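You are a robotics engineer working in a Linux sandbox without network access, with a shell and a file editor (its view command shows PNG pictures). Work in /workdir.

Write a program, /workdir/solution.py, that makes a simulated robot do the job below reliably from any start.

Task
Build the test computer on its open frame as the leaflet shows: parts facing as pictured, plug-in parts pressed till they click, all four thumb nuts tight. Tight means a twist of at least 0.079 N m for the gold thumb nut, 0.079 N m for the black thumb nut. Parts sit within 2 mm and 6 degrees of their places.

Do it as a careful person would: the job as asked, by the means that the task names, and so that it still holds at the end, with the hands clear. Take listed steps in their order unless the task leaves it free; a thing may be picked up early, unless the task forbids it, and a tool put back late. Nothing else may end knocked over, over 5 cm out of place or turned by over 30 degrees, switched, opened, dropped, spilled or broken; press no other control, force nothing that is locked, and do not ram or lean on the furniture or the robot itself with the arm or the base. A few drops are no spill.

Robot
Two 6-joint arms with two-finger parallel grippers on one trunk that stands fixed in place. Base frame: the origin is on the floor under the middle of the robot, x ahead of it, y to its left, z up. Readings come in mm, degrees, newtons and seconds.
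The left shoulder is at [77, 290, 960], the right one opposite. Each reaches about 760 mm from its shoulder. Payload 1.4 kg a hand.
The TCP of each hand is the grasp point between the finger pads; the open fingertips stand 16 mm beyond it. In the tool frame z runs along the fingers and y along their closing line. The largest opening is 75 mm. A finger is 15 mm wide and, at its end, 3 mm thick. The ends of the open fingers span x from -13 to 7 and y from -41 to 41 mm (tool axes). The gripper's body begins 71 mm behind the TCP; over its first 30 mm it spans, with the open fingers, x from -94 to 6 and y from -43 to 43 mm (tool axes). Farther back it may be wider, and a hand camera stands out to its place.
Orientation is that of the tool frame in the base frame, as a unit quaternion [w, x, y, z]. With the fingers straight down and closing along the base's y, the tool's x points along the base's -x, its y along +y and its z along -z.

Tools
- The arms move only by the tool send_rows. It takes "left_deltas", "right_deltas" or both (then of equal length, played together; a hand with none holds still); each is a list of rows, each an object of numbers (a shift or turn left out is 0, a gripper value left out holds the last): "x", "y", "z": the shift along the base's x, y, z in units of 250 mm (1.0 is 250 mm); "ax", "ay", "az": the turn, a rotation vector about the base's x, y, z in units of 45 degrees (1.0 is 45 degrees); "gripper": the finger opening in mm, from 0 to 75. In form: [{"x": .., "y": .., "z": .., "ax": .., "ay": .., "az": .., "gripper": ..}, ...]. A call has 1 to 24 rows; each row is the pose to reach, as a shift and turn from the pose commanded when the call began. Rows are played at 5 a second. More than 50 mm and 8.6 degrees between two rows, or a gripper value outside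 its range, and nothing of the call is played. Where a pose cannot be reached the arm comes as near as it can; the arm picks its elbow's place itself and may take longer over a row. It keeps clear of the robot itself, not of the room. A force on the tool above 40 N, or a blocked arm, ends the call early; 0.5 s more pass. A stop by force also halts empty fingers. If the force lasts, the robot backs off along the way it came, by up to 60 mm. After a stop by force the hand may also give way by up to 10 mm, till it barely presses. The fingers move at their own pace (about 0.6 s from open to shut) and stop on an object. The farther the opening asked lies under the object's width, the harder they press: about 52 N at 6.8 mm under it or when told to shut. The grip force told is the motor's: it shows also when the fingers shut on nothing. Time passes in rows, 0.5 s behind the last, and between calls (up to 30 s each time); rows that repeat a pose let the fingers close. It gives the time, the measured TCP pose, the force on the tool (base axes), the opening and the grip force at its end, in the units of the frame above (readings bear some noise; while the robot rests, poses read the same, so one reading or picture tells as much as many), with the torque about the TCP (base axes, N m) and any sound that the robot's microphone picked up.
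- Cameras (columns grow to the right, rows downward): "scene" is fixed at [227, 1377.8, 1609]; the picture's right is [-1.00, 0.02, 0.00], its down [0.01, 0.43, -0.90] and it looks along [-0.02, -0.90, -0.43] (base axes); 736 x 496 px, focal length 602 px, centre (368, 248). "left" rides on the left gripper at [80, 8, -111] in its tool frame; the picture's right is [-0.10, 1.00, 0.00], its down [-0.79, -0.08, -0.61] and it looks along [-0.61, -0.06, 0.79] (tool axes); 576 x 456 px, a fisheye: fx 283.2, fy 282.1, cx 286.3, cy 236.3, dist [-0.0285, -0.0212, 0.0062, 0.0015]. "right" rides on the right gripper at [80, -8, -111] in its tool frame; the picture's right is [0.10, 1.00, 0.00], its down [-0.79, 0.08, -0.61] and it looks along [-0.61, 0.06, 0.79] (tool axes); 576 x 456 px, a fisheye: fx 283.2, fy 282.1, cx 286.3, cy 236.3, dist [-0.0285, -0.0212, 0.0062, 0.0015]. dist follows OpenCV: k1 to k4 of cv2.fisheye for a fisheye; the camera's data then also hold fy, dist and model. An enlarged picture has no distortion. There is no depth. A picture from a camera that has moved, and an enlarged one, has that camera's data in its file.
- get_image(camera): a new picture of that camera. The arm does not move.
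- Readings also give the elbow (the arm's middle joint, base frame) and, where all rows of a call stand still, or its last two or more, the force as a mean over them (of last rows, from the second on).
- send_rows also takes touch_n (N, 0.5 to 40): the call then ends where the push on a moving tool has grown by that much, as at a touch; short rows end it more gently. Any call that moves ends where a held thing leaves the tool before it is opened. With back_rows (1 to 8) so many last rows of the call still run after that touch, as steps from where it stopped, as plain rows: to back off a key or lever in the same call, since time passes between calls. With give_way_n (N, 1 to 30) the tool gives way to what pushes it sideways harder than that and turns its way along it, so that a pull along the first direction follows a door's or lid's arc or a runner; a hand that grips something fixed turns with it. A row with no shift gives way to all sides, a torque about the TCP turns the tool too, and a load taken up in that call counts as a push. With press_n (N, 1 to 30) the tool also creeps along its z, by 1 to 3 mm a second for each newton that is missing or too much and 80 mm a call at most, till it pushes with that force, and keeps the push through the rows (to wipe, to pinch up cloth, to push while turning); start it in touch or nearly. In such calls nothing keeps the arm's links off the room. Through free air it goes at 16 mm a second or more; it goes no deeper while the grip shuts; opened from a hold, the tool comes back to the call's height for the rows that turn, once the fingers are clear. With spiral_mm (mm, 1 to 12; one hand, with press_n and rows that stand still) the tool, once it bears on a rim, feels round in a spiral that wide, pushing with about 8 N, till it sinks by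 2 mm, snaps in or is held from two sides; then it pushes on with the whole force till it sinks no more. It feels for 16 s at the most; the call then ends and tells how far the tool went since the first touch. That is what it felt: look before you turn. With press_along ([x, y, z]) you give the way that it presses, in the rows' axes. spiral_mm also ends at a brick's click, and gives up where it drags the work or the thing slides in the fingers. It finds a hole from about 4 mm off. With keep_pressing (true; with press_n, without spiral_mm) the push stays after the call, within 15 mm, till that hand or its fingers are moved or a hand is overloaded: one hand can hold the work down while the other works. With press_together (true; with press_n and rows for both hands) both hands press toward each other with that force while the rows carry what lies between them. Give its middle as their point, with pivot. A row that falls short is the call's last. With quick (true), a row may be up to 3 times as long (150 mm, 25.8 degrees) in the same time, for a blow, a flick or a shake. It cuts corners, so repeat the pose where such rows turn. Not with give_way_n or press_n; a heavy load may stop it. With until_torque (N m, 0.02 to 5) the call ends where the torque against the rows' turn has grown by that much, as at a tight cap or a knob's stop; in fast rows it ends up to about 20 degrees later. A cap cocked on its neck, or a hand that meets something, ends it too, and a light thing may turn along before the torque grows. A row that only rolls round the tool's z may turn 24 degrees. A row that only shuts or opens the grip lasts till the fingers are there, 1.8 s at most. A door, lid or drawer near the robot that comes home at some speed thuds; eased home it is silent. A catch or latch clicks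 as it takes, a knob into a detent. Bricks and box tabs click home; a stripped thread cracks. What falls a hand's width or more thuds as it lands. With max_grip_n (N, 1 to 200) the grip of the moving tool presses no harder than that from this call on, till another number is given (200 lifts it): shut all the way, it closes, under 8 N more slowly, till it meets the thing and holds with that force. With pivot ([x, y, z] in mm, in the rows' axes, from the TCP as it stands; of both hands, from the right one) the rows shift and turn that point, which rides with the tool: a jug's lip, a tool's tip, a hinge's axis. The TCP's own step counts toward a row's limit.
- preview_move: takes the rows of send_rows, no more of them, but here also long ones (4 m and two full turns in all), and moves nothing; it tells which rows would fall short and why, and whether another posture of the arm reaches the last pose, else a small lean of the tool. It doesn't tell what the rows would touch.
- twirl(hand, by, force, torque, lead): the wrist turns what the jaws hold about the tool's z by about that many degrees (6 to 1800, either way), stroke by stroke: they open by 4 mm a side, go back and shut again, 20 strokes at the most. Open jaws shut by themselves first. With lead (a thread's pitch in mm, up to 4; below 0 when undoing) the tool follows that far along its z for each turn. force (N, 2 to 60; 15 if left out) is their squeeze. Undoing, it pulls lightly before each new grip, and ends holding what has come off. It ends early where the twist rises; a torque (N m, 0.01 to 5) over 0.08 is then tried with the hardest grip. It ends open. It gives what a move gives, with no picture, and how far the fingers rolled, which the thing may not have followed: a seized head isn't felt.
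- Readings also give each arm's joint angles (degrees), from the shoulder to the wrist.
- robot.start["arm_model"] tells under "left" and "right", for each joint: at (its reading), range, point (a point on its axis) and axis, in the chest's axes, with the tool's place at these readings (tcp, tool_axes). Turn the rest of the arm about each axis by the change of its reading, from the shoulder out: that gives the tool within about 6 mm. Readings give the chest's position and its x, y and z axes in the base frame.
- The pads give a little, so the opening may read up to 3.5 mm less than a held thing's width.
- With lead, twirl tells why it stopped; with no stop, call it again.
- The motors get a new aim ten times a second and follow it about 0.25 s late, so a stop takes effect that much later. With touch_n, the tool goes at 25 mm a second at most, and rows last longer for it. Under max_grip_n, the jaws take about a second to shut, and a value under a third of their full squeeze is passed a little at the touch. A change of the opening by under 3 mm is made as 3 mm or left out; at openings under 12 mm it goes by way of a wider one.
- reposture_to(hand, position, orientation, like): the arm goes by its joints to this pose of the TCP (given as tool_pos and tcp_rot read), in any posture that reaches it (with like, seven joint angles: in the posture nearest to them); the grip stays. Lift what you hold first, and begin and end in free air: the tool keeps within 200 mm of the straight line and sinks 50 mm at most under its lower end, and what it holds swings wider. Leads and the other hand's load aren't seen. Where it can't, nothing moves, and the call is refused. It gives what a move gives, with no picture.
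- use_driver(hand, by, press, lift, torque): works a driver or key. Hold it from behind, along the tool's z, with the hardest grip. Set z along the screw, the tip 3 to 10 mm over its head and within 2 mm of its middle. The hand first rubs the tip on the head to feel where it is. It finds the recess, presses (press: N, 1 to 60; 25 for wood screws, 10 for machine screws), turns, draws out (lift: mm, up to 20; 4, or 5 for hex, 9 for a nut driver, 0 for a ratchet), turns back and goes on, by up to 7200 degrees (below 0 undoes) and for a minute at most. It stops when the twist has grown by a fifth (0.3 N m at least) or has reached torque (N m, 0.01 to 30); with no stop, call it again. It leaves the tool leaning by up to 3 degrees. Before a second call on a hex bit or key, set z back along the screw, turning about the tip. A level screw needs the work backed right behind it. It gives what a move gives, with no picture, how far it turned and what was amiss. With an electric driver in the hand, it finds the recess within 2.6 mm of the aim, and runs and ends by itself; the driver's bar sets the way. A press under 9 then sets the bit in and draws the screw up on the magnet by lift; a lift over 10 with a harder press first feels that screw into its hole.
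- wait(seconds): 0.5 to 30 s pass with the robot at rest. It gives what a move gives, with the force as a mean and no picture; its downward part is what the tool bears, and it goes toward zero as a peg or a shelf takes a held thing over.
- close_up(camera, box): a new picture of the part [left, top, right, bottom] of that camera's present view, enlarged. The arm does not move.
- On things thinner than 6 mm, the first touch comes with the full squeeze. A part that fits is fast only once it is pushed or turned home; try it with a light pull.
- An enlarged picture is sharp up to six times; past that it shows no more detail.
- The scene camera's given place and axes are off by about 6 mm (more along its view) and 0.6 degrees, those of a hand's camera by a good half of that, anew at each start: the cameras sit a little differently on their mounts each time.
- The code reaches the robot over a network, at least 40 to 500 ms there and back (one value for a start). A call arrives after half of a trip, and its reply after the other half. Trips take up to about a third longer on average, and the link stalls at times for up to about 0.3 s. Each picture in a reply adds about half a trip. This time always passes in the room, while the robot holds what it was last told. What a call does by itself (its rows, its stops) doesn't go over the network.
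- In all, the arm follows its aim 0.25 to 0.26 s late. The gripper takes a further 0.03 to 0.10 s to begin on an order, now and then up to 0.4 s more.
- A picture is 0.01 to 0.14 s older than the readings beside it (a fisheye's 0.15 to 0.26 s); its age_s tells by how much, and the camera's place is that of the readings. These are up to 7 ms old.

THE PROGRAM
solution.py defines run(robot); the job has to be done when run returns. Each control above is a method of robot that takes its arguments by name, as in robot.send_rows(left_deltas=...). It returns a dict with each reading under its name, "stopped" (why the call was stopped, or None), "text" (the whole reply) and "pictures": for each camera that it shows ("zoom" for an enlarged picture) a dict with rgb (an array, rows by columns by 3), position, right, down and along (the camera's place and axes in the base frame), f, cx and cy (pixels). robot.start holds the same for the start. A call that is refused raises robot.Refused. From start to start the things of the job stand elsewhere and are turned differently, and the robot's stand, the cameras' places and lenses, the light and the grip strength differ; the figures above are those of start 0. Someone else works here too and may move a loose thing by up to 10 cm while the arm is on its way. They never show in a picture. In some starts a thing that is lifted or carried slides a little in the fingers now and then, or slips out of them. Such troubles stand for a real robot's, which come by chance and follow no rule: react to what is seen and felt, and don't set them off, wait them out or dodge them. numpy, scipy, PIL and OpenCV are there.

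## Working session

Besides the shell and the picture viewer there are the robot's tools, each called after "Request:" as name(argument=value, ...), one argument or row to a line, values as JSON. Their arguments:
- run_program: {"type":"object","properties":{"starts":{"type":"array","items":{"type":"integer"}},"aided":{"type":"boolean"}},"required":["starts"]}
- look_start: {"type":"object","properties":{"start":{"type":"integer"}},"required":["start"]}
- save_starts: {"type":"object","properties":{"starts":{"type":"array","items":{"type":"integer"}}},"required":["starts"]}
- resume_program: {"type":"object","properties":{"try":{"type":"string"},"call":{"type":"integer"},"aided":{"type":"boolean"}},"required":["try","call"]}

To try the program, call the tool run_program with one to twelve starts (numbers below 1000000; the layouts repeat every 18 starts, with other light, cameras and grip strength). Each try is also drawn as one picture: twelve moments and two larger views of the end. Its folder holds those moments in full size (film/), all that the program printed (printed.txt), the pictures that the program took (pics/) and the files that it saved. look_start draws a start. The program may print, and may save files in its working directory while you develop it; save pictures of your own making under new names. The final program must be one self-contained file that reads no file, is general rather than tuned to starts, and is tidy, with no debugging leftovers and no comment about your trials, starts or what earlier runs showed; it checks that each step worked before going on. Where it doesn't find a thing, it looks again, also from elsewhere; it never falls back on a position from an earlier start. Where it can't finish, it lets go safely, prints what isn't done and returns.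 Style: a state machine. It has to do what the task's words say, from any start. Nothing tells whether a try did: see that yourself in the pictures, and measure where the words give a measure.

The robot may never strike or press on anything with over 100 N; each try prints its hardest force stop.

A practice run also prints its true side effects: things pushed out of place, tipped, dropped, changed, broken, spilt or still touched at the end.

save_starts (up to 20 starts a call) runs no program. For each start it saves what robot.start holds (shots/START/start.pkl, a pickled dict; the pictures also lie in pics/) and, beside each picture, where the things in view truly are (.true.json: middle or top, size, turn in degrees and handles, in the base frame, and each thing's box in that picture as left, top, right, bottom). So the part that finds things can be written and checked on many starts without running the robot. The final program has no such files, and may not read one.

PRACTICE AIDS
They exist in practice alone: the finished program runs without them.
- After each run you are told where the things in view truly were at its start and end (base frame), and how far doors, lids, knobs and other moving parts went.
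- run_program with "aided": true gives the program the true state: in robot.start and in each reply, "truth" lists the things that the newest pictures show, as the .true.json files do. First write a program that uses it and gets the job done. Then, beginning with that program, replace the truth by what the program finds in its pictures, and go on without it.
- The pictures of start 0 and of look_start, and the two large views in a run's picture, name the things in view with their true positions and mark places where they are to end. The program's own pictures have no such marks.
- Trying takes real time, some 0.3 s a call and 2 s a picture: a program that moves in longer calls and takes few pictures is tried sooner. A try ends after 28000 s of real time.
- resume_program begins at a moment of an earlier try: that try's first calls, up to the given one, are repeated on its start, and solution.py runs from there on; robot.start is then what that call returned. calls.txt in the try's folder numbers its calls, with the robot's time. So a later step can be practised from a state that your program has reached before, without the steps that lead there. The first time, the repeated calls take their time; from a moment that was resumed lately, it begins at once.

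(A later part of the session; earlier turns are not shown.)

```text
truly, at the end (base frame, mm): open test frame middle [434.0, 95.0, 756.0], turned -88.0 degrees; bare mainboard middle [433.0, 115.0, 777.0], turned -88.0 degrees; contact frame middle [449.0, 103.0, 772.0], turned -88.0 degrees; gold thumb nut middle [358.0, 34.0, 770.0], turned 44.0 degrees; black thumb nut middle [448.0, 145.0, 783.0], turned -136.0 degrees; purple memory module middle [389.0, 113.0, 781.0], turned -88.0 degrees; gold thumb nut middle [352.0, 190.0, 770.0], turned -134.0 degrees; purple memory module middle [370.0, 112.0, 781.0], turned -88.0 degrees; chipset heat sink middle [418.0, 167.0, 774.0], turned -88.0 degrees; start button module middle [375.0, -6.0, 762.0], turned -178.0 degrees; plug-in power module middle [432.0, 39.0, 784.0], turned -88.0 degrees; tower cooler middle [434.0, 103.0, 824.0], turned -88.0 degrees; cooler fan middle [416.0, 102.0, 840.0], turned -88.0 degrees; slim graphics card middle [446.0, 199.0, 804.0], turned -88.0 degrees; test drive middle [472.0, -5.0, 803.0], turned -88.0 degrees; yellow power lead middle [578.0, -470.0, 743.0]
 94.6 740.6]
251 meas card          ok  q0.58 s0.69 c0.49 n424 su0.7 tw[ 0.1 -0.1 -0.1 -0.3  0.1  0. ] @[444.2 191.2 777.5]
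252 meas frame         ok  q0.68 s0.59 c0.77 n139 su0.9 tw[ 0.   0.  -0.1 -0.1 -0.   0. ] @[430.2  94.5 740.3]
253 meas card          ok  q0.68 s0.73 c0.64 n269 su1.3 tw[ 0.2  0.6 -0.4  0.6  0.2  0.1] @[444.3 192.5 777.1]
hover [1.64 1.04] 13.53 13.74 [ 0.09  0.21  0.12 -0.01  0.05  0.38]
hover [ 0.69 -0.35] 11.17 11.5 [-0.11  0.03 -0.14  0.31 -0.17 -0.21]
lower [-0.16  0.18] [5.55 5.72] [ 1.4 -0.1  0.4] 
lower [-0.33 -0.2 ] [1.89 2.22] [ 0.7 -0.6  0.4] 
bear 6.0 [0.41 0.78] [0.96 1.44] [-1.6 -0.7  2.8] 
bear 12.0 [2.4  1.03] [-0.85  0.15] [-0.8  0.2  9.2] 
bear 18.0 [2.66 1.02] [-2.09 -0.94] [ 0.5 -0.3 15.6] 
bear 23.0 [2.71 1.39] [-3.06 -1.92] [-2.2  0.1 19.8] 
bear 27.0 [3.16 2.34] [-3.54 -2.41] [-1.2  0.3 24.7] 
== checkpoint 892 check card t=2274 real=2764
254 meas frame         ok  q0.61 s0.59 c0.62 n250 su0.6 tw[-0.2  0.2  0.1  0.1  0.1  0. ] @[429.9  95.  740.5]
255 meas card          ok  q0.66 s0.76 c0.57 n376 su2.1 tw[-0.7  3.6 -2.6 -6.  -1.2 -0.2] @[442.8 190.6 764.9]
256 meas frame         ok  q0.67 s0.58 c0.77 n141 su1.7 tw[ 0.4 -0.1 -0.1 -0.  -0.  -0. ] @[430.7  94.5 740.3]
257 meas card          ok  q0.65 s0.60 c0.70 n283 su2.4 tw[-0.2  0.7  0.7  0.2 -0.5  0.1] @[442.9 191.6 765.8]
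inspect [0.08 0.02] 1.09 3.39
== checkpoint 895 press card t=2276 real=2771
258 meas frame         ok  q0.62 s0.63 c0.61 n147 su1.3 tw[-0.2  0.6  0.3  0.  -0.1 -0.1] @[430.3  95.2 740.6]
259 meas card          ok  q0.56 s0.57 c0.55 n610 su1.5 tw[-0.  -0.5 -0.6 -0.2 -0.1 -0. ] @[443.  190.5 765.4]
press 14.0 -1.24 [-2.67 -1.34  0.2 ] [-0.47  0.9   0.09] [ 0.8  1.3 12.3] 
press 21.0 -1.29 [-3.21 -1.41 -1.1 ] [-0.54  0.98  0.08] [ 0.1  2.5 18.1] 
press 27.0 -1.66 [-3.7  -1.8  -2.09] [-0.54  1.14 -0.  ] [ 0.4  2.8 24.1] 
press 31.0 -0.78 [-5.96 -0.99 -5.96] [-0.39  1.63 -0.09] [ 1.   2.9 28.2] 
   #909 send_rows ['heard: snap'] None []
press 35.0 -1.3 [-5.18 -1.47 -9.06] [-0.47  1.55 -0.09] [-1.4  5.6 30.6] heard: snap
== checkpoint 911 check card t=2320 real=2824
260 meas frame         ok  q0.61 s0.65 c0.58 n137 su1.5 tw[-0.8 -0.7  0.3 -0.1  0.  -0.2] @[429.5  93.8 740.6]
261 meas card          ok  q0.56 s0.60 c0.53 n614 su1.5 tw[-0.1 -0.7  0.4  0.2 -0.4  0.5] @[443.1 190.5 764. ]
inspect [ 0.19 -0.76] 0.19 0.75
== checkpoint 913 accept card t=2322 real=2829
== checkpoint 913 finish card t=2322 real=2829
END calls 914 t 2328.6 real 2832 cpu 276

start 157: the program ran to its end; ended at 2481 s after 971 calls; force stops 0; side effects: none; picture: runs/068_start157/film.png
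truly, at the start (base frame, mm): open test frame middle [605.0, 79.0, 756.0], turned -88.0 degrees; bare mainboard middle [565.0, 345.0, 776.0], turned -90.0 degrees; desktop processor middle [415.0, 405.0, 758.0], turned -90.0 degrees; contact frame middle [415.0, 310.0, 759.0], turned -90.0 degrees; gold thumb nut middle [413.0, 491.0, 747.0], turned -126.0 degrees; black thumb nut middle [460.0, 121.0, 747.0], turned 77.0 degrees; purple memory module middle [399.0, -160.0, 760.0], turned -90.0 degrees; gold thumb nut middle [367.0, 67.0, 747.0], turned -4.0 degrees; black thumb nut middle [413.0, 149.0, 747.0], turned 13.0 degrees; purple memory module middle [440.0, -160.0, 760.0], turned -90.0 degrees; chipset heat sink middle [449.0, 9.0, 749.0], turned 67.0 degrees; start button module middle [344.0, -304.0, 748.0], turned 76.0 degrees; plug-in power module middle [420.0, -277.0, 763.0], turned -90.0 degrees; tower cooler middle [696.0, -299.0, 767.0], turned 178.0 degrees; cooler fan middle [453.0, -386.0, 752.0], turned -135.0 degrees; slim graphics card middle [565.0, -280.0, 783.0], turned -90.0 degrees
truly, at the end (base frame, mm): open test frame middle [458.0, 108.0, 756.0], turned -91.0 degrees; bare mainboard middle [459.0, 128.0, 777.0], turned -91.0 degrees; contact frame middle [474.0, 116.0, 772.0], turned -91.0 degrees; gold thumb nut middle [379.0, 51.0, 770.0], turned -163.0 degrees; black thumb nut middle [474.0, 74.0, 783.0], turned 113.0 degrees; purple memory module middle [415.0, 128.0, 781.0], turned -91.0 degrees; gold thumb nut middle [381.0, 207.0, 770.0], turned 129.0 degrees; black thumb nut middle [475.0, 158.0, 783.0], turned -17.0 degrees; purple memory module middle [396.0, 128.0, 781.0], turned -91.0 degrees; chipset heat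 sink middle [446.0, 181.0, 774.0], turned -1.0 degrees; start button module middle [395.0, 10.0, 762.0], turned 179.0 degrees; plug-in power module middle [454.0, 52.0, 784.0], turned -90.0 degrees; tower cooler middle [459.0, 116.0, 824.0], turned -91.0 degrees; cooler fan middle [441.0, 116.0, 840.0], turned -91.0 degrees; slim graphics card middle [475.0, 211.0, 804.0], turned -91.0 degrees; test drive middle [492.0, 7.0, 803.0], turned -91.0 degrees
q0.57 s0.53 c0.61 n224 su2.9 tw[ 0.6  0.2  2.4 -0.1  0.   0.1] @[445.8 101.  742.8]
260 meas card          ok  q0.53 s0.60 c0.47 n445 su1.0 tw[ 0.7 -0.3  0.2 -0.2  0.2 -0.2] @[498.7 190.7 779.8]
261 meas frame         ok  q0.57 s0.53 c0.62 n229 su1.0 tw[-0.1 -0.1 -0.1 -0.1  0.1  0. ] @[445.3 101.  740.4]
262 meas card          ok  q0.54 s0.59 c0.49 n441 su0.5 tw[ 0.1 -0.1  0.  -0.2 -0.1  0. ] @[477.2 195.3 771.8]
hover [14.42 -1.23] 6.14 10.43 [ 0.07 -0.11  0.27  2.74 -0.14  0.12]
hover [10.28 -0.78] 5.11 8.21 [ 0.05 -0.05 -0.36  2.53 -0.24 -0.26]
hover [ 8.7  -2.64] 7.16 10.12 [-0.03  0.44 -0.91  2.57  0.22  0.03]
hover [ 8.86 -1.27] 6.4 9.33 [-0.13  0.2  -0.61  2.4  -0.32 -0.11]
lower [ 1.79 -1.  ] [3.18 4.02] [-2.6  1.7 -1.2] 
lower [ 1.71 -1.02] [-0.35  0.26] [ 2.9 -0.9  1.9] 
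bear 6.0 [ 2.02 -0.6 ] [-1.11 -0.34] [ 1.7 -0.4  5. ] 
bear 12.0 [3.41 0.24] [-3.17 -2.24] [ 0.8 -0.6  9.9] 
bear 18.0 [3.79 0.87] [-5.11 -3.84] [-0.5  0.4 14.2] 
bear 23.0 [ 4.05 -0.24] [-6.16 -4.89] [ 2.  -0.9 20.3] 
bear 27.0 [4.1  0.49] [-7.35 -6.25] [ 2.4  0.  23.2] 
== checkpoint 950 check card t=2429 real=2941
263 meas frame         ok  q0.57 s0.53 c0.61 n261 su1.7 tw[-1.1 -0.3  1.  -0.1  0.3 -0. ] @[444.  100.7 741.5]
264 meas card          ok  q0.47 s0.46 c0.47 n478 su1.8 tw[-0.3  3.8 -1.6 -6.1 -0.6 -0.2] @[462.7 196.7 765.9]
inspect [ 0.01 -0.35] 1.76 2.94
== checkpoint 952 press card t=2430 real=2945
265 meas frame         ok  q0.58 s0.61 c0.54 n168 su0.9 tw[ 0.4  0.7 -0.1  0.1 -0.1 -0. ] @[445.9 101.9 740.4]
266 meas card          ok  q0.49 s0.49 c0.48 n580 su2.1 tw[-0.2 -0.7 -0.9 -0.1 -0.5 -0. ] @[462.9 196.1 765.1]
press 14.0 -2.72 [-1.07 -2.71  0.15] [-0.7   0.4   0.11] [ 0.9  0.5 12.9] 
press 21.0 -3.0 [-1.46 -2.99 -2.13] [-1.11  0.5   0.04] [ 0.6  1.4 19.4] 
press 27.0 -3.6 [-3.23 -3.56 -4.57] [-1.19  1.05  0.06] [ 0.5  2.4 24.9] 
press 31.0 -3.59 [-4.1  -3.55 -9.03] [-1.21  1.53 -0.01] [ 1.5  4.5 28.2] 
   #966 send_rows ['heard: snap'] None []
press 32.43 -4.73 [ -4.49  -4.68 -10.94] [-1.26  1.45  0.24] [-1.7  2.8 29.7] heard: snap
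== checkpoint 968 check card t=2473 real=2998
267 meas frame         ok  q0.58 s0.60 c0.56 n149 su1.4 tw[-0.3 -0.8  0.6 -0.1  0.  -0.2] @[445.2 100.3 741. ]
268 meas card          ok  q0.51 s0.54 c0.49 n593 su1.4 tw[-0.2 -0.9 -0.7  0.6 -0.4  0.4] @[462.9 196.5 762.9]
inspect [ 0.14 -0.57] -0.77 -0.18
== checkpoint 970 accept card t=2474 real=3002
== checkpoint 970 finish card t=2474 real=3002
END calls 971 t 2481.1 real 3006 cpu 316

start 159: the program ran to its end; ended at 2759 s after 1096 calls; force stops 1, the hardest at 47 N; side effects: none; picture: runs/068_start159/film.png
truly, at the start (base frame, mm): open test frame middle [565.0, 42.0, 756.0], turned -83.0 degrees; bare mainboard middle [565.0, 295.0, 776.0], turned -90.0 degrees; desktop processor middle [415.0, 355.0, 758.0], turned -90.0 degrees; contact frame middle [415.0, 260.0, 759.0], turned -90.0 degrees; gold thumb nut middle [390.0, 88.0, 747.0], turned 122.0 degrees; black thumb nut middle [410.0, 138.0, 747.0], turned 46.0 degrees; purple memory module middle [399.0, -210.0, 760.0], turned -90.0 degrees; gold thumb nut middle [350.0, 191.0, 747.0], turned 159.0 degrees; black thumb nut middle [555.0, -111.0, 747.0], turned -166.0 degrees; purple memory module middle [440.0, -210.0, 760.0], turned -90.0 degrees; chipset heat sink middle [406.0, 24.0, 749.0], turned 64.0 degrees; start button module middle [680.0, -193.0, 748.0], turned 33.0 degrees; plug-in power module middle [420.0, -327.0, 763.0], turned -90.0 degrees; tower cooler middle [599.0, -180.0, 797.0], turned -90.0 degrees; cooler fan middle [791.0, -180.0, 752.0], turned -145.0 degrees; slim graphics card middle [565.0, -330.0, 783.0], turned -90.0 degrees
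truly, at the end (base frame, mm): open test frame middle [413.0, 41.0, 756.0], turned -84.0 degrees; bare mainboard middle [412.0, 61.0, 777.0], turned -84.0 degrees; contact frame middle [429.0, 50.0, 772.0], turned -84.0 degrees; gold thumb nut middle [342.0, -25.0, 770.0], turned 51.0 degrees; black thumb nut middle [424.0, 92.0, 783.0], turned 125.0 degrees; purple memory module middle [349.0, 54.0, 781.0], turned -84.0 degrees; gold thumb nut middle [325.0, 130.0, 770.0], turned 58.0 degrees; black thumb nut middle [433.0, 9.0, 783.0], turned -81.0 degrees; purple memory module middle [368.0, 56.0, 781.0], turned -84.0 degrees; chipset heat sink middle [393.0, 112.0, 774.0], turned 96.0 degrees; start button module middle [363.0, -64.0, 762.0], turned -84.0 degrees; plug-in power module middle [416.0, -15.0, 784.0], turned -83.0 degrees; tower cooler middle [413.0, 49.0, 824.0], turned -83.0 degrees; cooler fan middle [395.0, 47.0, 840.0], turned -83.0 degrees; slim graphics card middle [418.0, 145.0, 804.0], turned -84.0 degrees; test drive middle [459.0, -55.0, 803.0], turned -83.0 degrees
0.   0.   0.1] @[422.7  41.8 740.2]
287 meas card          ok  q0.58 s0.66 c0.50 n420 su1.0 tw[-0.2  0.1  0.   0.1 -0.3 -0. ] @[429.4 138.7 777.3]
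288 meas frame         ok  q0.59 s0.53 c0.65 n102 su1.0 tw[-0.   0.4  0.1 -0.   0.   0. ] @[423.1  41.6 740.3]
289 meas card          ok  q0.53 s0.49 c0.57 n716 su0.8 tw[ 0.4 -0.5 -0.3 -0.1  0.2 -0. ] @[429.7 138.2 777. ]
hover [0.96 0.22] 13.22 13.46 [ 0.15 -0.01  0.37 -0.24  0.41  0.14]
lower [ 0.12 -0.5 ] [5.63 6.  ] [-0.1  0.3 -0.8] 
lower [ 0.69 -0.48] [1.76 2.04] [-1.  -1.4 -0.2] 
bear 6.0 [-0.46 -1.16] [0.94 1.13] [ 0.4 -0.7  3.5] 
bear 12.0 [-1.6 -2.1] [-0.45 -0.27] [0.4 0.  9.5] 
bear 17.37 [-4.36 -3.69] [-5.17 -3.88] [-0.9 -0.2 13.9] 
== checkpoint 1072 check card t=2706 real=3151
290 meas frame         ok  q0.55 s0.56 c0.55 n239 su2.0 tw[-0.  -1.5  1.1 -0.2 -0.  -0.1] @[423.2  39.6 741.4]
291 meas card          ok  q0.50 s0.54 c0.46 n526 su2.2 tw[-1.2  3.6 -2.  -6.  -2.4 -0.2] @[429.  138.  765.7]
292 meas frame         ok  q0.63 s0.59 c0.67 n109 su2.3 tw[ 0.2  0.9  0.2 -0.1 -0.   0. ] @[423.3  42.1 740.5]
293 meas card          ok  q0.57 s0.56 c0.58 n636 su1.2 tw[ 0.2 -0.6 -0.2 -0.1  0.1 -0. ] @[428.9 137.5 765.7]
inspect [ 0.   -0.57] 0.9 3.38
== checkpoint 1075 press card t=2707 real=3161
294 meas frame         ok  q0.61 s0.62 c0.59 n154 su0.9 tw[ 0.2  0.3  0.5  0.  -0.1  0. ] @[423.5  41.7 740.8]
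295 meas card          ok  q0.51 s0.52 c0.51 n577 su1.9 tw[ 0.1 -0.2 -0.7 -0.1  0.   0.2] @[428.9 137.7 765.2]
press 14.0 -1.67 [ 0.82 -1.6   0.58] [-0.4   0.07  0.16] [-1.   1.8 12.7] 
press 21.0 -0.95 [-2.11 -1.18 -0.97] [-0.37  0.79  0.15] [-1.9  3.2 19.9] 
press 27.0 -1.1 [-2.38 -1.36 -1.38] [-0.4   1.11  0.15] [-3.6  3.4 26.1] 
press 31.0 -0.9 [-3.35 -1.26 -3.21] [-0.4   1.27 -0.02] [-1.6  4.2 29.1] 
press 35.0 0.25 [-5.81 -0.36 -6.4 ] [-0.12  1.77 -0.01] [-2.   4.5 32.7] 
   #1090 send_rows ['heard: snap'] stopped in row 2 (left hand): the force on the tool passed its limit at 47 N (the readings are from after the stop); the commanded pose is now the measured one []
== checkpoint 1093 check card t=2751 real=3210
296 meas frame         ok  q0.61 s0.60 c0.62 n146 su1.7 tw[-0.8 -0.6  0.7 -0.1  0.  -0.2] @[422.3  40.7 740.9]
297 meas card          ok  q0.55 s0.57 c0.52 n519 su1.4 tw[ 0.3 -0.9 -0.6  0.7  0.   0.1] @[429.  138.1 763. ]
inspect [ 0.26 -0.36] -0.52 -0.41
== checkpoint 1095 accept card t=2752 real=3213
== checkpoint 1095 finish card t=2752 real=3213
END calls 1096 t 2758.9 real 3217 cpu 360
```

```bash
cd /workdir; for d in runs/068_start*; do echo "$d snaps $(grep -c "heard: snap'" $d/printed.txt) pops $(grep -c "pop" $d/printed.txt) other: $(grep -o "heard: [a-z ,]*'" $d/printed.txt | sort | uniq -c | tr '\n' ' ') giveup $(grep -c 'GIVING' $d/printed.txt) troubles $(grep -c -i 'trouble' $d/printed.txt)"; done; cat q.sh; ls runs/068_start145 | grep -v jpg | grep -v '^ck' | head -20
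```

```text
runs/068_start143 snaps 9 pops 0 other:       9 heard: snap'  giveup 0 troubles 1
runs/068_start145 snaps 10 pops 1 other:       1 heard: pop'      10 heard: snap'  giveup 0 troubles 4
runs/068_start147 snaps 9 pops 0 other:       9 heard: snap'  giveup 0 troubles 1
runs/068_start148 snaps 9 pops 0 other:       9 heard: snap'  giveup 0 troubles 2
runs/068_start150 snaps 9 pops 0 other:       9 heard: snap'  giveup 0 troubles 1
runs/068_start151 snaps 9 pops 0 other:       9 heard: snap'  giveup 0 troubles 0
runs/068_start152 snaps 9 pops 0 other:       9 heard: snap'  giveup 0 troubles 4
runs/068_start153 snaps 9 pops 0 other:       9 heard: snap'  giveup 0 troubles 5
runs/068_start155 snaps 9 pops 0 other:       9 heard: snap'  giveup 0 troubles 0
runs/068_start156 snaps 9 pops 0 other:       9 heard: snap'  giveup 0 troubles 0
runs/068_start157 snaps 9 pops 0 other:       9 heard: snap'  giveup 0 troubles 0
runs/068_start159 snaps 9 pops 0 other:       9 heard: snap'  giveup 0 troubles 0
#!/bin/bash
for r in $@; do echo "#### $r  (swinging $(grep -c swinging runs/$r/printed.txt))"; grep -E "^Trouble|GIVING|^coax|Not |^dragged|^shoved|^drawn|^tipped|heard: (pop|thud|crack)|checkpoint.*(accept|shed|search|press|press_again|refit) |TIME CAP|^END|Error|^hole.* 0\.[0-6][0-9]* [-0-9.]*$" runs/$r/printed.txt | sed 's/; the commanded pose is now the measured one//; s/== checkpoint //; s/ real=[0-9]*//' | awk '{k=$2" "$3" "$4; if($2=="search"){n++; next}; if(n){printf "(%d searches) ",n; n=0}; if($2=="accept"||$2=="press"||$2=="press_again"||$2=="refit") printf "%s; ", $0; else print "\n  " $0}' | grep -v '^$' | cut -c1-420; echo; done
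calls.txt
film
film.png
pics
printed.txt
solution.py
```

```bash
cd /workdir; for d in runs/068_start*; do echo "$d: $(awk '/^stroke/{l=$0; p2=p1; p1=$0} /checkpoint.*accept.*nut/{print l}' $d/printed.txt | cut -c1-60 | tr '\n' '|')"; done; grep -n "def tighten" -A62 src/i_skills.py
```

```text
runs/068_start143: stroke True 2370.0 1.18 0.06 12.7 [0.06 1.25 1.02] |stroke True 2140.0 2.32 0.24 12.7 [ 0.21 -0.11  0.93] |stroke True 2140.0 1.84 0.13 12.7 [0.05 0.22 2.57] |stroke True 2140.0 1.05 0.12 12.2 [0.26 0.57 5.47] |
runs/068_start145: stroke True 2470.0 1.12 0.13 12.7 [-0.53 -0.18  0.68] |stroke True 2230.0 0.86 0.12 12.7 [-1.42  0.54 -0.02] |stroke True 2230.0 1.91 0.25 12.7 [2.03 0.51 1.23] |stroke True 2140.0 1.43 0.2 12.5 [ 0.48 -0.81  0.94] |
runs/068_start147: stroke True 2230.0 1.46 0.12 12.2 [-0.11  0.51  2.76] |stroke True 2140.0 1.86 0.29 12.4 [1.04 0.79 3.  ] |stroke True 2140.0 1.25 0.13 12.7 [0.94 1.21 2.38] |stroke True 2370.0 1.57 0.17 12.7 [0.75 0.2  1.86] |
runs/068_start148: stroke True 2370.0 1.58 0.16 12.6 [ 0.72 -1.59  0.55] |stroke True 2370.0 1.22 0.11 12.6 [ 1.59 -0.5   1.06] |stroke True 2140.0 1.55 0.14 12.7 [ 0.51 -0.76  0.66] |stroke False 2270.0 0.14 0.0 0.0 [-9.23 -6.42  6.44] |
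runs/068_start150: stroke True 2230.0 2.16 0.23 12.6 [1.53 1.12 0.82] |stroke True 2140.0 1.89 0.16 12.9 [-0.3   0.48  0.27] |stroke True 2470.0 1.34 0.15 12.9 [0.82 0.33 0.15] |stroke True 2140.0 2.14 0.26 12.9 [-0.19 -0.09  0.76] |
runs/068_start151: stroke True 2230.0 1.02 0.15 12.6 [ 1.13  0.91 -0.33] |stroke True 2230.0 2.07 0.29 12.8 [ 1.15  0.55 -0.02] |stroke True 2230.0 1.12 0.13 12.6 [ 0.38 -0.34 -1.25] |stroke True 2140.0 1.74 0.19 12.8 [ 0.45 -0.71 -0.7 ] |
runs/068_start152: stroke True 2140.0 1.78 0.2 12.2 [-0.27  0.48  2.06] |stroke True 2280.0 1.19 0.14 12.2 [1.11 1.42 2.04] |stroke True 2370.0 2.12 0.31 12.2 [-1.64 -2.07  4.8 ] |stroke True 2270.0 1.8 0.18 12.2 [0.01 0.8  5.3 ] |
runs/068_start153: stroke True 2150.0 1.27 0.1 13.0 [-0.05  2.77 -2.56] |stroke True 2370.0 2.38 0.23 12.7 [-0.45 -0.19  1.05] |stroke True 2170.0 1.16 0.13 12.7 [ 0.95  1.99 -1.27] |stroke True 2140.0 1.35 0.17 12.7 [0.55 0.34 0.32] |
runs/068_start155: stroke True 2140.0 1.92 0.23 12.5 [ 0.05 -0.24  1.26] |stroke True 2230.0 1.61 0.23 12.5 [0.52 0.25 0.98] |stroke True 2270.0 2.0 0.23 12.8 [-0.98  0.77  0.13] |stroke True 2140.0 2.28 0.27 12.5 [-0.13  1.75  4.49] |
runs/068_start156: stroke True 2230.0 1.18 0.15 12.9 [1.22 1.71 0.23] |stroke True 2140.0 2.09 0.37 12.5 [-0.57  1.67  1.96] |stroke True 2140.0 1.57 0.16 12.9 [1.35 0.71 2.21] |stroke True 2140.0 1.39 0.08 12.5 [ 0.22 -0.38  1.46] |
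runs/068_start157: stroke True 2230.0 2.28 0.22 12.2 [ 0.54 -0.07  3.5 ] |stroke True 2140.0 1.84 0.25 12.7 [1.18 1.11 1.05] |stroke True 2140.0 1.47 0.18 12.7 [1.03 0.85 1.46] |stroke True 2140.0 2.26 0.26 12.7 [0.31 0.56 0.11] |
runs/068_start159: stroke True 2230.0 2.23 0.24 12.8 [2.3  0.9  1.16] |stroke True 2370.0 1.54 0.1 12.6 [0.16 0.43 1.26] |stroke True 2140.0 1.83 0.15 12.8 [1.28 0.42 1.29] |stroke True 2140.0 1.88 0.24 12.8 [0.08 1.67 1.23] |
712:    def tighten(self, thing, seat):
713-        """Turns a started nut stroke by stroke down its whole thread, and on until the wrist has twice felt it tight."""
714-        def worth(option):
715-            return option[1] + 90 * (gap(option[0].tool, thing.pose)[0] < 60)
716-
717-        thing.put_on(self.scene.computer, raised(seat.local, 3.0), variances((0.3, 0.3, 2.0, 0.5, 0.5, 1.0)))
718-        arm, _, end, angle = max(((arm, *self.strokes(arm, thing, seat)) for arm in self.arms), key=worth)
719-        trace("strokes", arm.side, end[2, 2], angle)
720-        if angle < 30:
721-            raise Trouble(f"no hand can go round the {thing.name}")
722-        end = self.stand_round(arm, thing, seat, end)
723-        middle = self.place(seat)[:3, 3]
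724-        for _ in range(math.ceil(3400 / angle)):
725-            stroke = min(angle, 70) if seat.snug else angle
726-            arm.spin(end, stroke, 22.0, middle=middle, opening=21.0)
727-            seat.turned, held = seat.turned + stroke, False
728-            with contextlib.suppress(Trouble):
729-                arm.spin(turned_about(end, middle, rz(stroke)), -stroke, 18.0, middle=middle, opening=0.0)
730-                held = arm.holds(thing.width)
731-            lag, torque = arm.chain.mirror * (arm.posture.q[5] - arm.aim[5]), -arm.moment @ arm.tool[:3, 2]
732-            trace("stroke", held, seat.turned, lag, torque, arm.opening, (arm.tool - end)[:3, 3], arm.heard)
733-            seat.snug += seat.turned > THREAD and (not held or lag > 1.15 or lag > 0.8 and torque > 0.1)
734-            if seat.snug >= 2:
735-                seat.fast = True
736-                arm.grip(21.0)
737-                self.expect(thing, seat)
738-                self.withdraw(arm, 25.0)
739-                return arm
740-            if not held:
741-                arm.grip(21.0)
742-                raise Trouble(f"the fingers have slipped off the {thing.name}")
743-        raise Trouble(f"the {thing.name} does not get tight")
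744-
745-    def stand_round(self, arm, thing, seat, tool):
746-        """Brings the open fingers round a nut on its stud."""
747-        local = inverse(self.place(seat)) @ tool
748-        if gap(arm.tool, thing.pose)[0] < 60 and not seat.turned:
749-            arm.follow([arm.calibration.exact(raised(tool, 18.0))])
750-        else:
751-            self.make_way(arm)
752-            self.go(arm, raised(tool, 30.0))
753-            if not self.sight_in(arm, thing, seat):
754-                seat.snug = 0
755-                thing.forget()
756-                raise Trouble(f"the {thing.name} has left its stud")
757-        tool = self.place(seat) @ local
758-        if abs(arm.opening - 21.0) > 3:
759-            arm.grip(21.0)
760-        arm.approach(raised(tool, 9.0), 9.0 * UP)
761-        arm.slide(tool, 3.0)
762-        return tool
763-
764-    def inspect(self, arm, thing, seat):
765-        """Looks at a part that has been let go of. Gives its sideways error and its least and greatest height over its place."""
766-        arm.grip(75)
767-        if not self.sight_in(arm, thing, seat):
768-            return np.inf, np.inf, np.inf
769-        across, heights = self.miss(thing, seat)
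770-        trace("inspect", across, heights.min(), heights.max())
771-        return norm(across), *heights
772-
773-    def join(self, thing, seat):
774-        """Makes a fitted part one with the computer."""
```

```bash
cd /workdir; ./q.sh 068_start145 068_start148 068_start152 068_start153 068_start143 068_start147 068_start150 | cut -c1-230 | uniq; for r in 145 148; do echo == $r; grep -E "^stroke |accept.*nut" runs/068_start$r/printed.txt | grep -B3 accept | cut -c1-90; done; tail -3 runs/068_start145/calls.txt | cut -c1-200
```

```text
#### 068_start145  (swinging 6)
(3 searches) 
  Trouble in 'put_down': the left arm was stopped: stopped in row 13 (left hand): the held thing left the tool
(2 searches) 
  Trouble in 'put_down': the left arm was stopped: stopped in row 16 (left hand): the held thing left the tool
(4 searches) 
  hole gold nut 0.0 0.5300085 -0.41
  drawn [-48.3  -12.94   0.  ] [-47.96  -9.78   0.76] (48.909674170555945, 0.7402458412850202) [ 9.8  2.1 -8.8] 8.2
  drawn [-56.29  32.5    0.  ] [-61.01  34.12   0.67] (69.73414936860894, 1.1930640903072107) [ 6.8 -4.5 -7. ] 8.2
262 accept mainboard t=512; 311 accept gold nut t=670; 
  Trouble in 'put_down': the left arm was stopped: stopped in row 7 (left hand): the held thing left the tool
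(1 searches) 
  Trouble in 'pick': the gold nut is not between the fingers
436 accept gold nut t=1009; 456 accept processor t=1049; 478 accept contact frame t=1092; 
     #500 send_rows ['heard: pop'] None []
508 press heat sink t=1158; 523 accept heat sink t=1196; 570 accept black nut t=1348; 621 accept black nut t=1518; 656 refit power module t=1599; 674 accept power module t=1642; 703 accept memory t=1705; 743 press memory t=1806; 7
  coax cooler shove right 20.29 0.0 [22.91  0.    0.  ] [ 628.74 -173.86  805.05]
  shoved [22.91  0.    0.  ] [27.54  2.56  3.82] [-2.9 -0.8 -0.2]
815 accept cooler t=1992; 839 press fan t=2073; 853 accept fan t=2105; 918 accept button t=2263; 944 accept drive t=2323; 1013 press card t=2503; 1033 accept card t=2550; 
  END calls 1034 t 2556.9 real 3076 cpu 367

#### 068_start148  (swinging 7)
89 accept mainboard t=152; 
  Trouble in 'pick': the gold nut is not between the fingers
155 accept gold nut t=320; 
  Trouble in 'deliver': the gold nut does not catch its thread
271 accept gold nut t=656; 292 accept processor t=699; 316 accept contact frame t=751; 343 accept heat sink t=805; 392 accept black nut t=945; 448 accept black nut t=1104; 485 accept power module t=1184; 518 accept memory t=1256; 
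  coax fan drag right -43.06 54.0 [12.21 19.28  0.  ] [ 332.14 -419.3   754.67]
  dragged [12.21 19.28  0.  ] [11.05 24.69 -0.08] [-2.4 -0.1  2.2]
  coax fan tip_up right 7.2 0.0 None [ 332.14 -361.89  744.  ]
  tipped [-0.23 -2.72 -2.11] [ 1.2 -0.1  6. ]
677 press fan t=1663; 689 accept fan t=1684; 
  coax button drag right -37.6 0.0 [-8.98 30.01  0.  ] [603.02  19.89 747.88]
  dragged [-8.98 30.01  0.  ] [-7.01 32.59 -0.38] [-1.2 -2.1  4.6]
767 press button t=1868; 781 accept button t=1893; 809 accept drive t=1946; 838 press card t=2024; 858 accept card t=2066; 
  END calls 859 t 2071.7 real 2712 cpu 286

#### 068_start152  (swinging 8)
(2 searches) 
  drawn [-62.79 -16.82   0.  ] [-65.94 -16.24   1.53] (67.87655087413435, 0.7240672849047247) [ 8.4  3.6 -6.1] 8.0
  drawn [-43.3  25.    0. ] [-52.81  23.26   1.32] (57.276091550206395, 2.7704559292315656) [ 6.4 -6.3 -7. ] 8.0
180 accept mainboard t=414; 257 accept gold nut t=654; 
  coax gold nut drag left -35.55 0.0 [-53.44   0.72   0.  ] [689.99 120.   740.02]
  dragged [-53.44   0.72   0.  ] [-51.73   7.31  -1.45] [2.1 1.1 4.5]
  Trouble in 'deliver': the gold nut does not catch its thread
478 accept gold nut t=1323; 
  Trouble in 'check': the processor does not sit right
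558 accept processor t=1506; 586 accept contact frame t=1576; 621 press heat sink t=1667; 635 accept heat sink t=1704; 696 accept black nut t=1902; 
  coax black nut drag left -34.87 0.0 [-54.44  27.16   0.  ] [674.98  75.01 740.02]
  dragged [-54.44  27.16   0.  ] [-53.19  27.29  -0.85] [ 0.5 -1.1  3.4]
782 accept black nut t=2186; 816 accept power module t=2268; 857 accept memory t=2372; 890 accept memory t=2450; 936 press cooler t=2585; 955 accept cooler t=2631; 982 press fan t=2716; 997 accept fan t=2754; 1042 accept button t=
  END calls 1139 t 3116.2 real 3679 cpu 333

#### 068_start153  (swinging 51)
(1 searches) 
  Trouble in 'pick': the fingers do not get round the button
  drawn [-62.79 -16.82   0.  ] [-61.2  -15.01   2.77] (63.101610458013106, 0.9835608538669622) [ 9.3  3.9 -4.8] 8.4
  drawn [-24.75  24.75   0.  ] [-26.58  27.04   1.33] (37.81510431785711, 0.6095880576379551) [ 6.  -6.5 -7. ] 8.2
  drawn [-50.   0.   0.] [-54.6    5.55   1.56] (54.653118071512395, 1.8840615900075035) [ 9.   0.9 -5.8] 8.4
203 accept mainboard t=438; 279 accept gold nut t=651; 363 accept gold nut t=913; 386 accept processor t=970; 407 accept contact frame t=1018; 440 press heat sink t=1090; 454 accept heat sink t=1125; 515 accept black nut t=1298; 5
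  Trouble in 'check': the memory does not sit right
810 press memory t=2062; 825 accept memory t=2098; 861 press memory t=2198; 880 accept memory t=2243; 932 press cooler t=2393; 949 accept cooler t=2435; 
  coax fan drag right -31.52 25.0 [ 32.07 -16.48   0.  ] [ 735.  -290.   754.8]
  dragged [ 32.07 -16.48   0.  ] [ 34.98 -18.25  -0.74] [-2.6 -0.2  4.5]
  coax fan drag right -26.88 20.0 [  9.95 -31.29   0.  ] [ 740.   -320.    754.59]
  dragged [  9.95 -31.29   0.  ] [ 10.25 -43.35  -1.87] [-2.6  1.3  4.3]
  coax fan shove right -21.62 0.0 [  2.84 -34.57   0.  ] [ 745.   -340.    754.21]
  shoved [  2.84 -34.57   0.  ] [  6.04 -41.66   7.76] [-1.8  0.   0.7]
  coax fan drag right -39.64 25.0 [-25.4  -47.97   0.  ] [ 720.  -390.   752.8]
  dragged [-25.4  -47.97   0.  ] [-47.29 -42.27 -24.81] [4.5 1.  1.1]
(1 searches) 
  coax fan drag right -38.64 20.0 [-25.05 -48.92   0.  ] [ 720.   -390.    751.35]
  dragged [-25.05 -48.92   0.  ] [-44.94 -41.78 -24.46] [2.9 1.9 2.2]
  coax fan drag right -34.24 25.0 [-12.15 -34.08   0.  ] [ 730.   -380.    751.72]
  dragged [-12.15 -34.08   0.  ] [-33.14 -41.73 -19.32] [ 2.  -0.1  2.2]
  coax fan drag right -35.08 25.0 [-25.04 -26.54   0.  ] [ 710.   -395.    751.77]
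  dragged [-25.04 -26.54   0.  ] [-45.15 -33.35 -19.5 ] [1.4 0.3 2.4]
  coax fan drag right -45.74 25.0 [-61.86 -22.96   0.  ] [ 660.   -415.    751.97]
  dragged [-61.86 -22.96   0.  ] [-62.4  -22.76  -1.06] [1.4 0.8 5.7]
  coax fan drag right -42.19 0.0 [-40.21   7.92   0.  ] [ 625.   -415.    751.93]
  dragged [-40.21   7.92   0.  ] [-41.91   8.5   -1.56] [ 2.3 -0.7  4.8]
  coax fan drag right -64.91 54.0 [-122.89   -1.67    0.  ] [ 505.  -415.   751.8]
  dragged [-122.89   -1.67    0.  ] [-131.81   -4.54   -0.63] [ 2.6 -0.8  5.7]
  coax fan drag right -51.31 54.0 [-61.76   5.83   0.  ] [ 445.   -410.    751.62]
  dragged [-61.76   5.83   0.  ] [-65.76   3.54  -0.59] [3.5 0.  5.9]
  coax fan tip_up right 7.97 0.0 None [ 444.7  -354.55  744.  ]
  tipped [ 0.91 -3.59  0.84] [1.7 0.5 5.3]
1144 press fan t=2983; 1158 accept fan t=3013; 1185 accept button t=3079; 1230 accept drive t=3211; 1297 press card t=3396; 1316 accept card t=3443; 
  END calls 1318 t 3453.3 real 3990 cpu 449

#### 068_start143  (swinging 14)
  coax fan drag right -48.3 54.0 [15.76 45.58  0.  ] [360.    30.   754.84]
  dragged [15.76 45.58  0.  ] [16.64 49.19  0.03] [-0.8 -3.   5.8]
  coax fan drag left -54.1 54.0 [ 4.2  83.18  0.  ] [365.   115.   754.92]
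  dragged [ 4.2  83.18  0.  ] [ 3.4  86.53  0.23] [ 0.4 -1.8  5.8]
  coax fan drag left -45.22 54.0 [20.87 30.53  0.  ] [385.54 146.92 754.71]
  dragged [20.87 30.53  0.  ] [22.41 35.17 -0.44] [-2.8 -2.   4.7]
  coax fan tip_up left 4.12 40.0 None [385.54 195.98 744.  ]
  tipped [-8.3  -0.55 -0.66] [ 0.7 -0.6  5.9]
  drawn [-30.31  17.5    0.  ] [-38.44  16.39   1.83] (41.491302475531086, 1.8228089632508109) [ 9.  -6.1 -7.1] 8.1
  drawn [-62.79 -16.82   0.  ] [-70.18 -15.04   3.09] (71.49745193064241, 2.3162752860483695) [ 8.4  2.6 -7.1] 8.3
234 accept mainboard t=546; 288 accept gold nut t=713; 339 accept gold nut t=875; 364 accept processor t=929; 
  Trouble in 'check': the contact frame does not sit right
418 accept contact frame t=1048; 446 accept heat sink t=1110; 496 accept black nut t=1270; 
  coax black nut drag left -33.8 0.0 [-41.58  25.17   0.  ] [625.     5.02 740.02]
  dragged [-41.58  25.17   0.  ] [-41.25  22.46  -0.2 ] [ 2.1 -1.7  4.5]
  coax black nut drag right -43.29 0.0 [-56.94 -30.94   0.  ] [569.96 -29.88 740.17]
  dragged [-56.94 -30.94   0.  ] [-36.89 -24.16  12.78] [3.  1.2 5.4]
576 accept black nut t=1510; 610 accept power module t=1591; 643 accept memory t=1671; 674 press memory t=1745; 690 accept memory t=1783; 734 press cooler t=1912; 750 accept cooler t=1950; 791 press fan t=2066; 805 accept fan t=21
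  END calls 929 t 2414.9 real 2881 cpu 286

#### 068_start147  (swinging 11)
  Trouble in 'pick': the heat sink is not between the fingers
  drawn [-48.3  -12.94   0.  ] [-45.28 -14.29   1.5 ] (47.633182436381034, 0.7920237046597873) [10.3  2.5 -5.5] 8.1
  drawn [-43.3  25.    0. ] [-46.32  21.72   1.43] (51.07435303846424, 1.368248720966659) [ 7.5 -6.6 -4.7] 8.1
  drawn [-35.   0.   0.] [-38.14   1.36   1.7 ] (38.06730135984839, 1.6557686903660376) [10.3  0.6 -7.3] 8.3
199 accept mainboard t=385; 248 accept gold nut t=529; 300 accept gold nut t=684; 323 accept processor t=734; 347 accept contact frame t=786; 372 accept heat sink t=837; 418 accept black nut t=974; 473 accept black nut t=1141; 509
  coax fan drag right -59.07 54.0 [   1.07 -114.72    0.  ] [ 375.   -285.    754.13]
  dragged [   1.07 -114.72    0.  ] [   3.61 -116.32   -0.02] [-1.2  1.4  5.7]
  coax fan drag right -49.06 54.0 [ 46.08 -21.78   0.  ] [ 420.   -305.    754.93]
  dragged [ 46.08 -21.78   0.  ] [ 49.46 -21.24  -1.75] [-2.  -0.7  3.1]
  coax fan tip_up right 7.79 0.0 None [ 423.94 -252.36  744.  ]
  tipped [ 2.22 -9.43 -1.19] [-0.1 -0.5  9.2]
836 press fan t=2032; 851 accept fan t=2066; 
  coax button drag left -47.23 0.0 [-124.33   -2.67    0.  ] [601.33 290.47 747.97]
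  dragged [-124.33   -2.67    0.  ] [-127.97   -0.02   -3.9 ] [ 1.4 -0.4  3.3]
  coax button drag left -44.99 0.0 [-44.55   2.41   0.  ] [568.28 295.41 747.97]
(1 searches) 
  coax button drag left -41.63 0.0 [-31.67   5.06   0.  ] [568.27 295.41 748.02]
  dragged [-31.67   5.06   0.  ] [-32.81   2.1   -1.21] [2.4 0.5 3.5]
955 accept button t=2299; 982 accept drive t=2384; 1059 press card t=2580; 1078 accept card t=2622; 
  END calls 1079 t 2626.9 real 3352 cpu 393

#### 068_start150  (swinging 27)
  drawn [-43.3  25.    0. ] [-36.66  22.18   3.06] (43.18070961540434, 1.2935098548766284) [ 9.8 -5.7 -5.7] 8.0
129 accept mainboard t=223; 188 accept gold nut t=394; 
  coax gold nut drag left -40.06 0.0 [-31.69  18.25   0.  ] [584.99  45.   740.02]
  dragged [-31.69  18.25   0.  ] [-33.6   22.33 -10.04] [ 4.3 -3.6  1.1]
  coax gold nut drag left -39.93 0.0 [12.34 30.09  0.  ] [584.97  74.92 740.  ]
  dragged [12.34 30.09  0.  ] [ 8.97 42.57 -4.76] [ 0.4 -0.4  0.5]
(1 searches) 
  Trouble in 'put_down': the left arm was stopped: stopped in row 24 (left hand): the held thing left the tool
(1 searches) 
  hole gold nut 14.85 0.40404657 0.81
320 accept gold nut t=730; 345 accept processor t=780; 370 accept contact frame t=824; 415 accept heat sink t=916; 466 accept black nut t=1063; 515 accept black nut t=1195; 550 accept power module t=1266; 599 accept memory t=1364;
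  coax fan drag right -54.97 54.0 [-88.35  10.32   0.  ] [ 435.   -420.    754.02]
  dragged [-88.35  10.32   0.  ] [-92.54  12.83  -0.35] [ 2.6 -0.4  6.1]
  coax fan tip_up right 8.47 0.0 None [ 433.11 -361.92  744.  ]
  tipped [-1.02 -4.43 -0.82] [1.4 0.5 6.3]
784 press fan t=1780; 799 accept fan t=1812; 845 accept button t=1910; 869 accept drive t=1957; 907 press card t=2038; 926 accept card t=2075; 
  END calls 927 t 2080.6 real 2657 cpu 306

== 145
stroke True 2160.0 1.01 0.07 12.7 [-0.05  0.51  0.7 ] 
stroke True 2400.0 1.13 0.12 12.7 [-0.24 -0.09  0.7 ] 
stroke True 2470.0 1.12 0.13 12.7 [-0.53 -0.18  0.68] 
== checkpoint 311 accept gold nut t=670 real=875
--
stroke True 1920.0 0.54 -0.0 12.7 [-0.12  0.89 -0.25] 
stroke True 2160.0 1.01 0.14 12.5 [-0.93  0.83  0.18] 
stroke True 2230.0 0.86 0.12 12.7 [-1.42  0.54 -0.02] 
== checkpoint 436 accept gold nut t=1009 real=1216
--
stroke True 1920.0 0.25 0.02 12.5 [-0.36 -2.04 -0.73] 
stroke True 2160.0 1.71 0.2 13.0 [ 1.29 -0.46 -0.19] 
stroke True 2230.0 1.91 0.25 12.7 [2.03 0.51 1.23] 
== checkpoint 570 accept black nut t=1348 real=1621
--
stroke True 1840.0 0.12 0.02 12.7 [-0.5  -1.88 -1.41] 
stroke True 2070.0 1.77 0.22 12.7 [-1.02 -1.96 -1.33] 
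stroke True 2140.0 1.43 0.2 12.5 [ 0.48 -0.81  0.94] 
== checkpoint 621 accept black nut t=1518 real=1850
== 148
stroke True 2070.0 1.02 0.07 12.7 [-0.44 -1.94 -0.22] 
stroke True 2300.0 1.52 0.1 12.6 [ 0.64 -1.08 -0.44] 
stroke True 2370.0 1.58 0.16 12.6 [ 0.72 -1.59  0.55] 
== checkpoint 155 accept gold nut t=320 real=572
--
stroke True 2070.0 1.1 0.08 12.7 [ 0.31 -1.15 -2.22] 
stroke True 2300.0 1.21 0.14 12.6 [ 0.7  -0.36 -2.31] 
stroke True 2370.0 1.22 0.11 12.6 [ 1.59 -0.5   1.06] 
== checkpoint 271 accept gold nut t=656 real=981
--
stroke True 1840.0 0.36 0.04 12.9 [ 0.51 -0.15 -1.51] 
stroke True 2070.0 1.38 0.12 12.6 [ 0.61 -0.64 -1.34] 
stroke True 2140.0 1.55 0.14 12.7 [ 0.51 -0.76  0.66] 
== checkpoint 392 accept black nut t=945 real=1289
--
stroke True 1980.0 0.36 0.05 12.7 [ 0.26  0.04 -1.15] 
stroke True 2200.0 1.74 0.23 12.7 [ 0.64  0.14 -2.15] 
stroke False 2270.0 0.14 0.0 0.0 [-9.23 -6.42  6.44] 
== checkpoint 448 accept black nut t=1104 real=1502
1032 2550.2 s send_rows
1033 2550.5 s close_up
1034 2556.9 s send_rows
```

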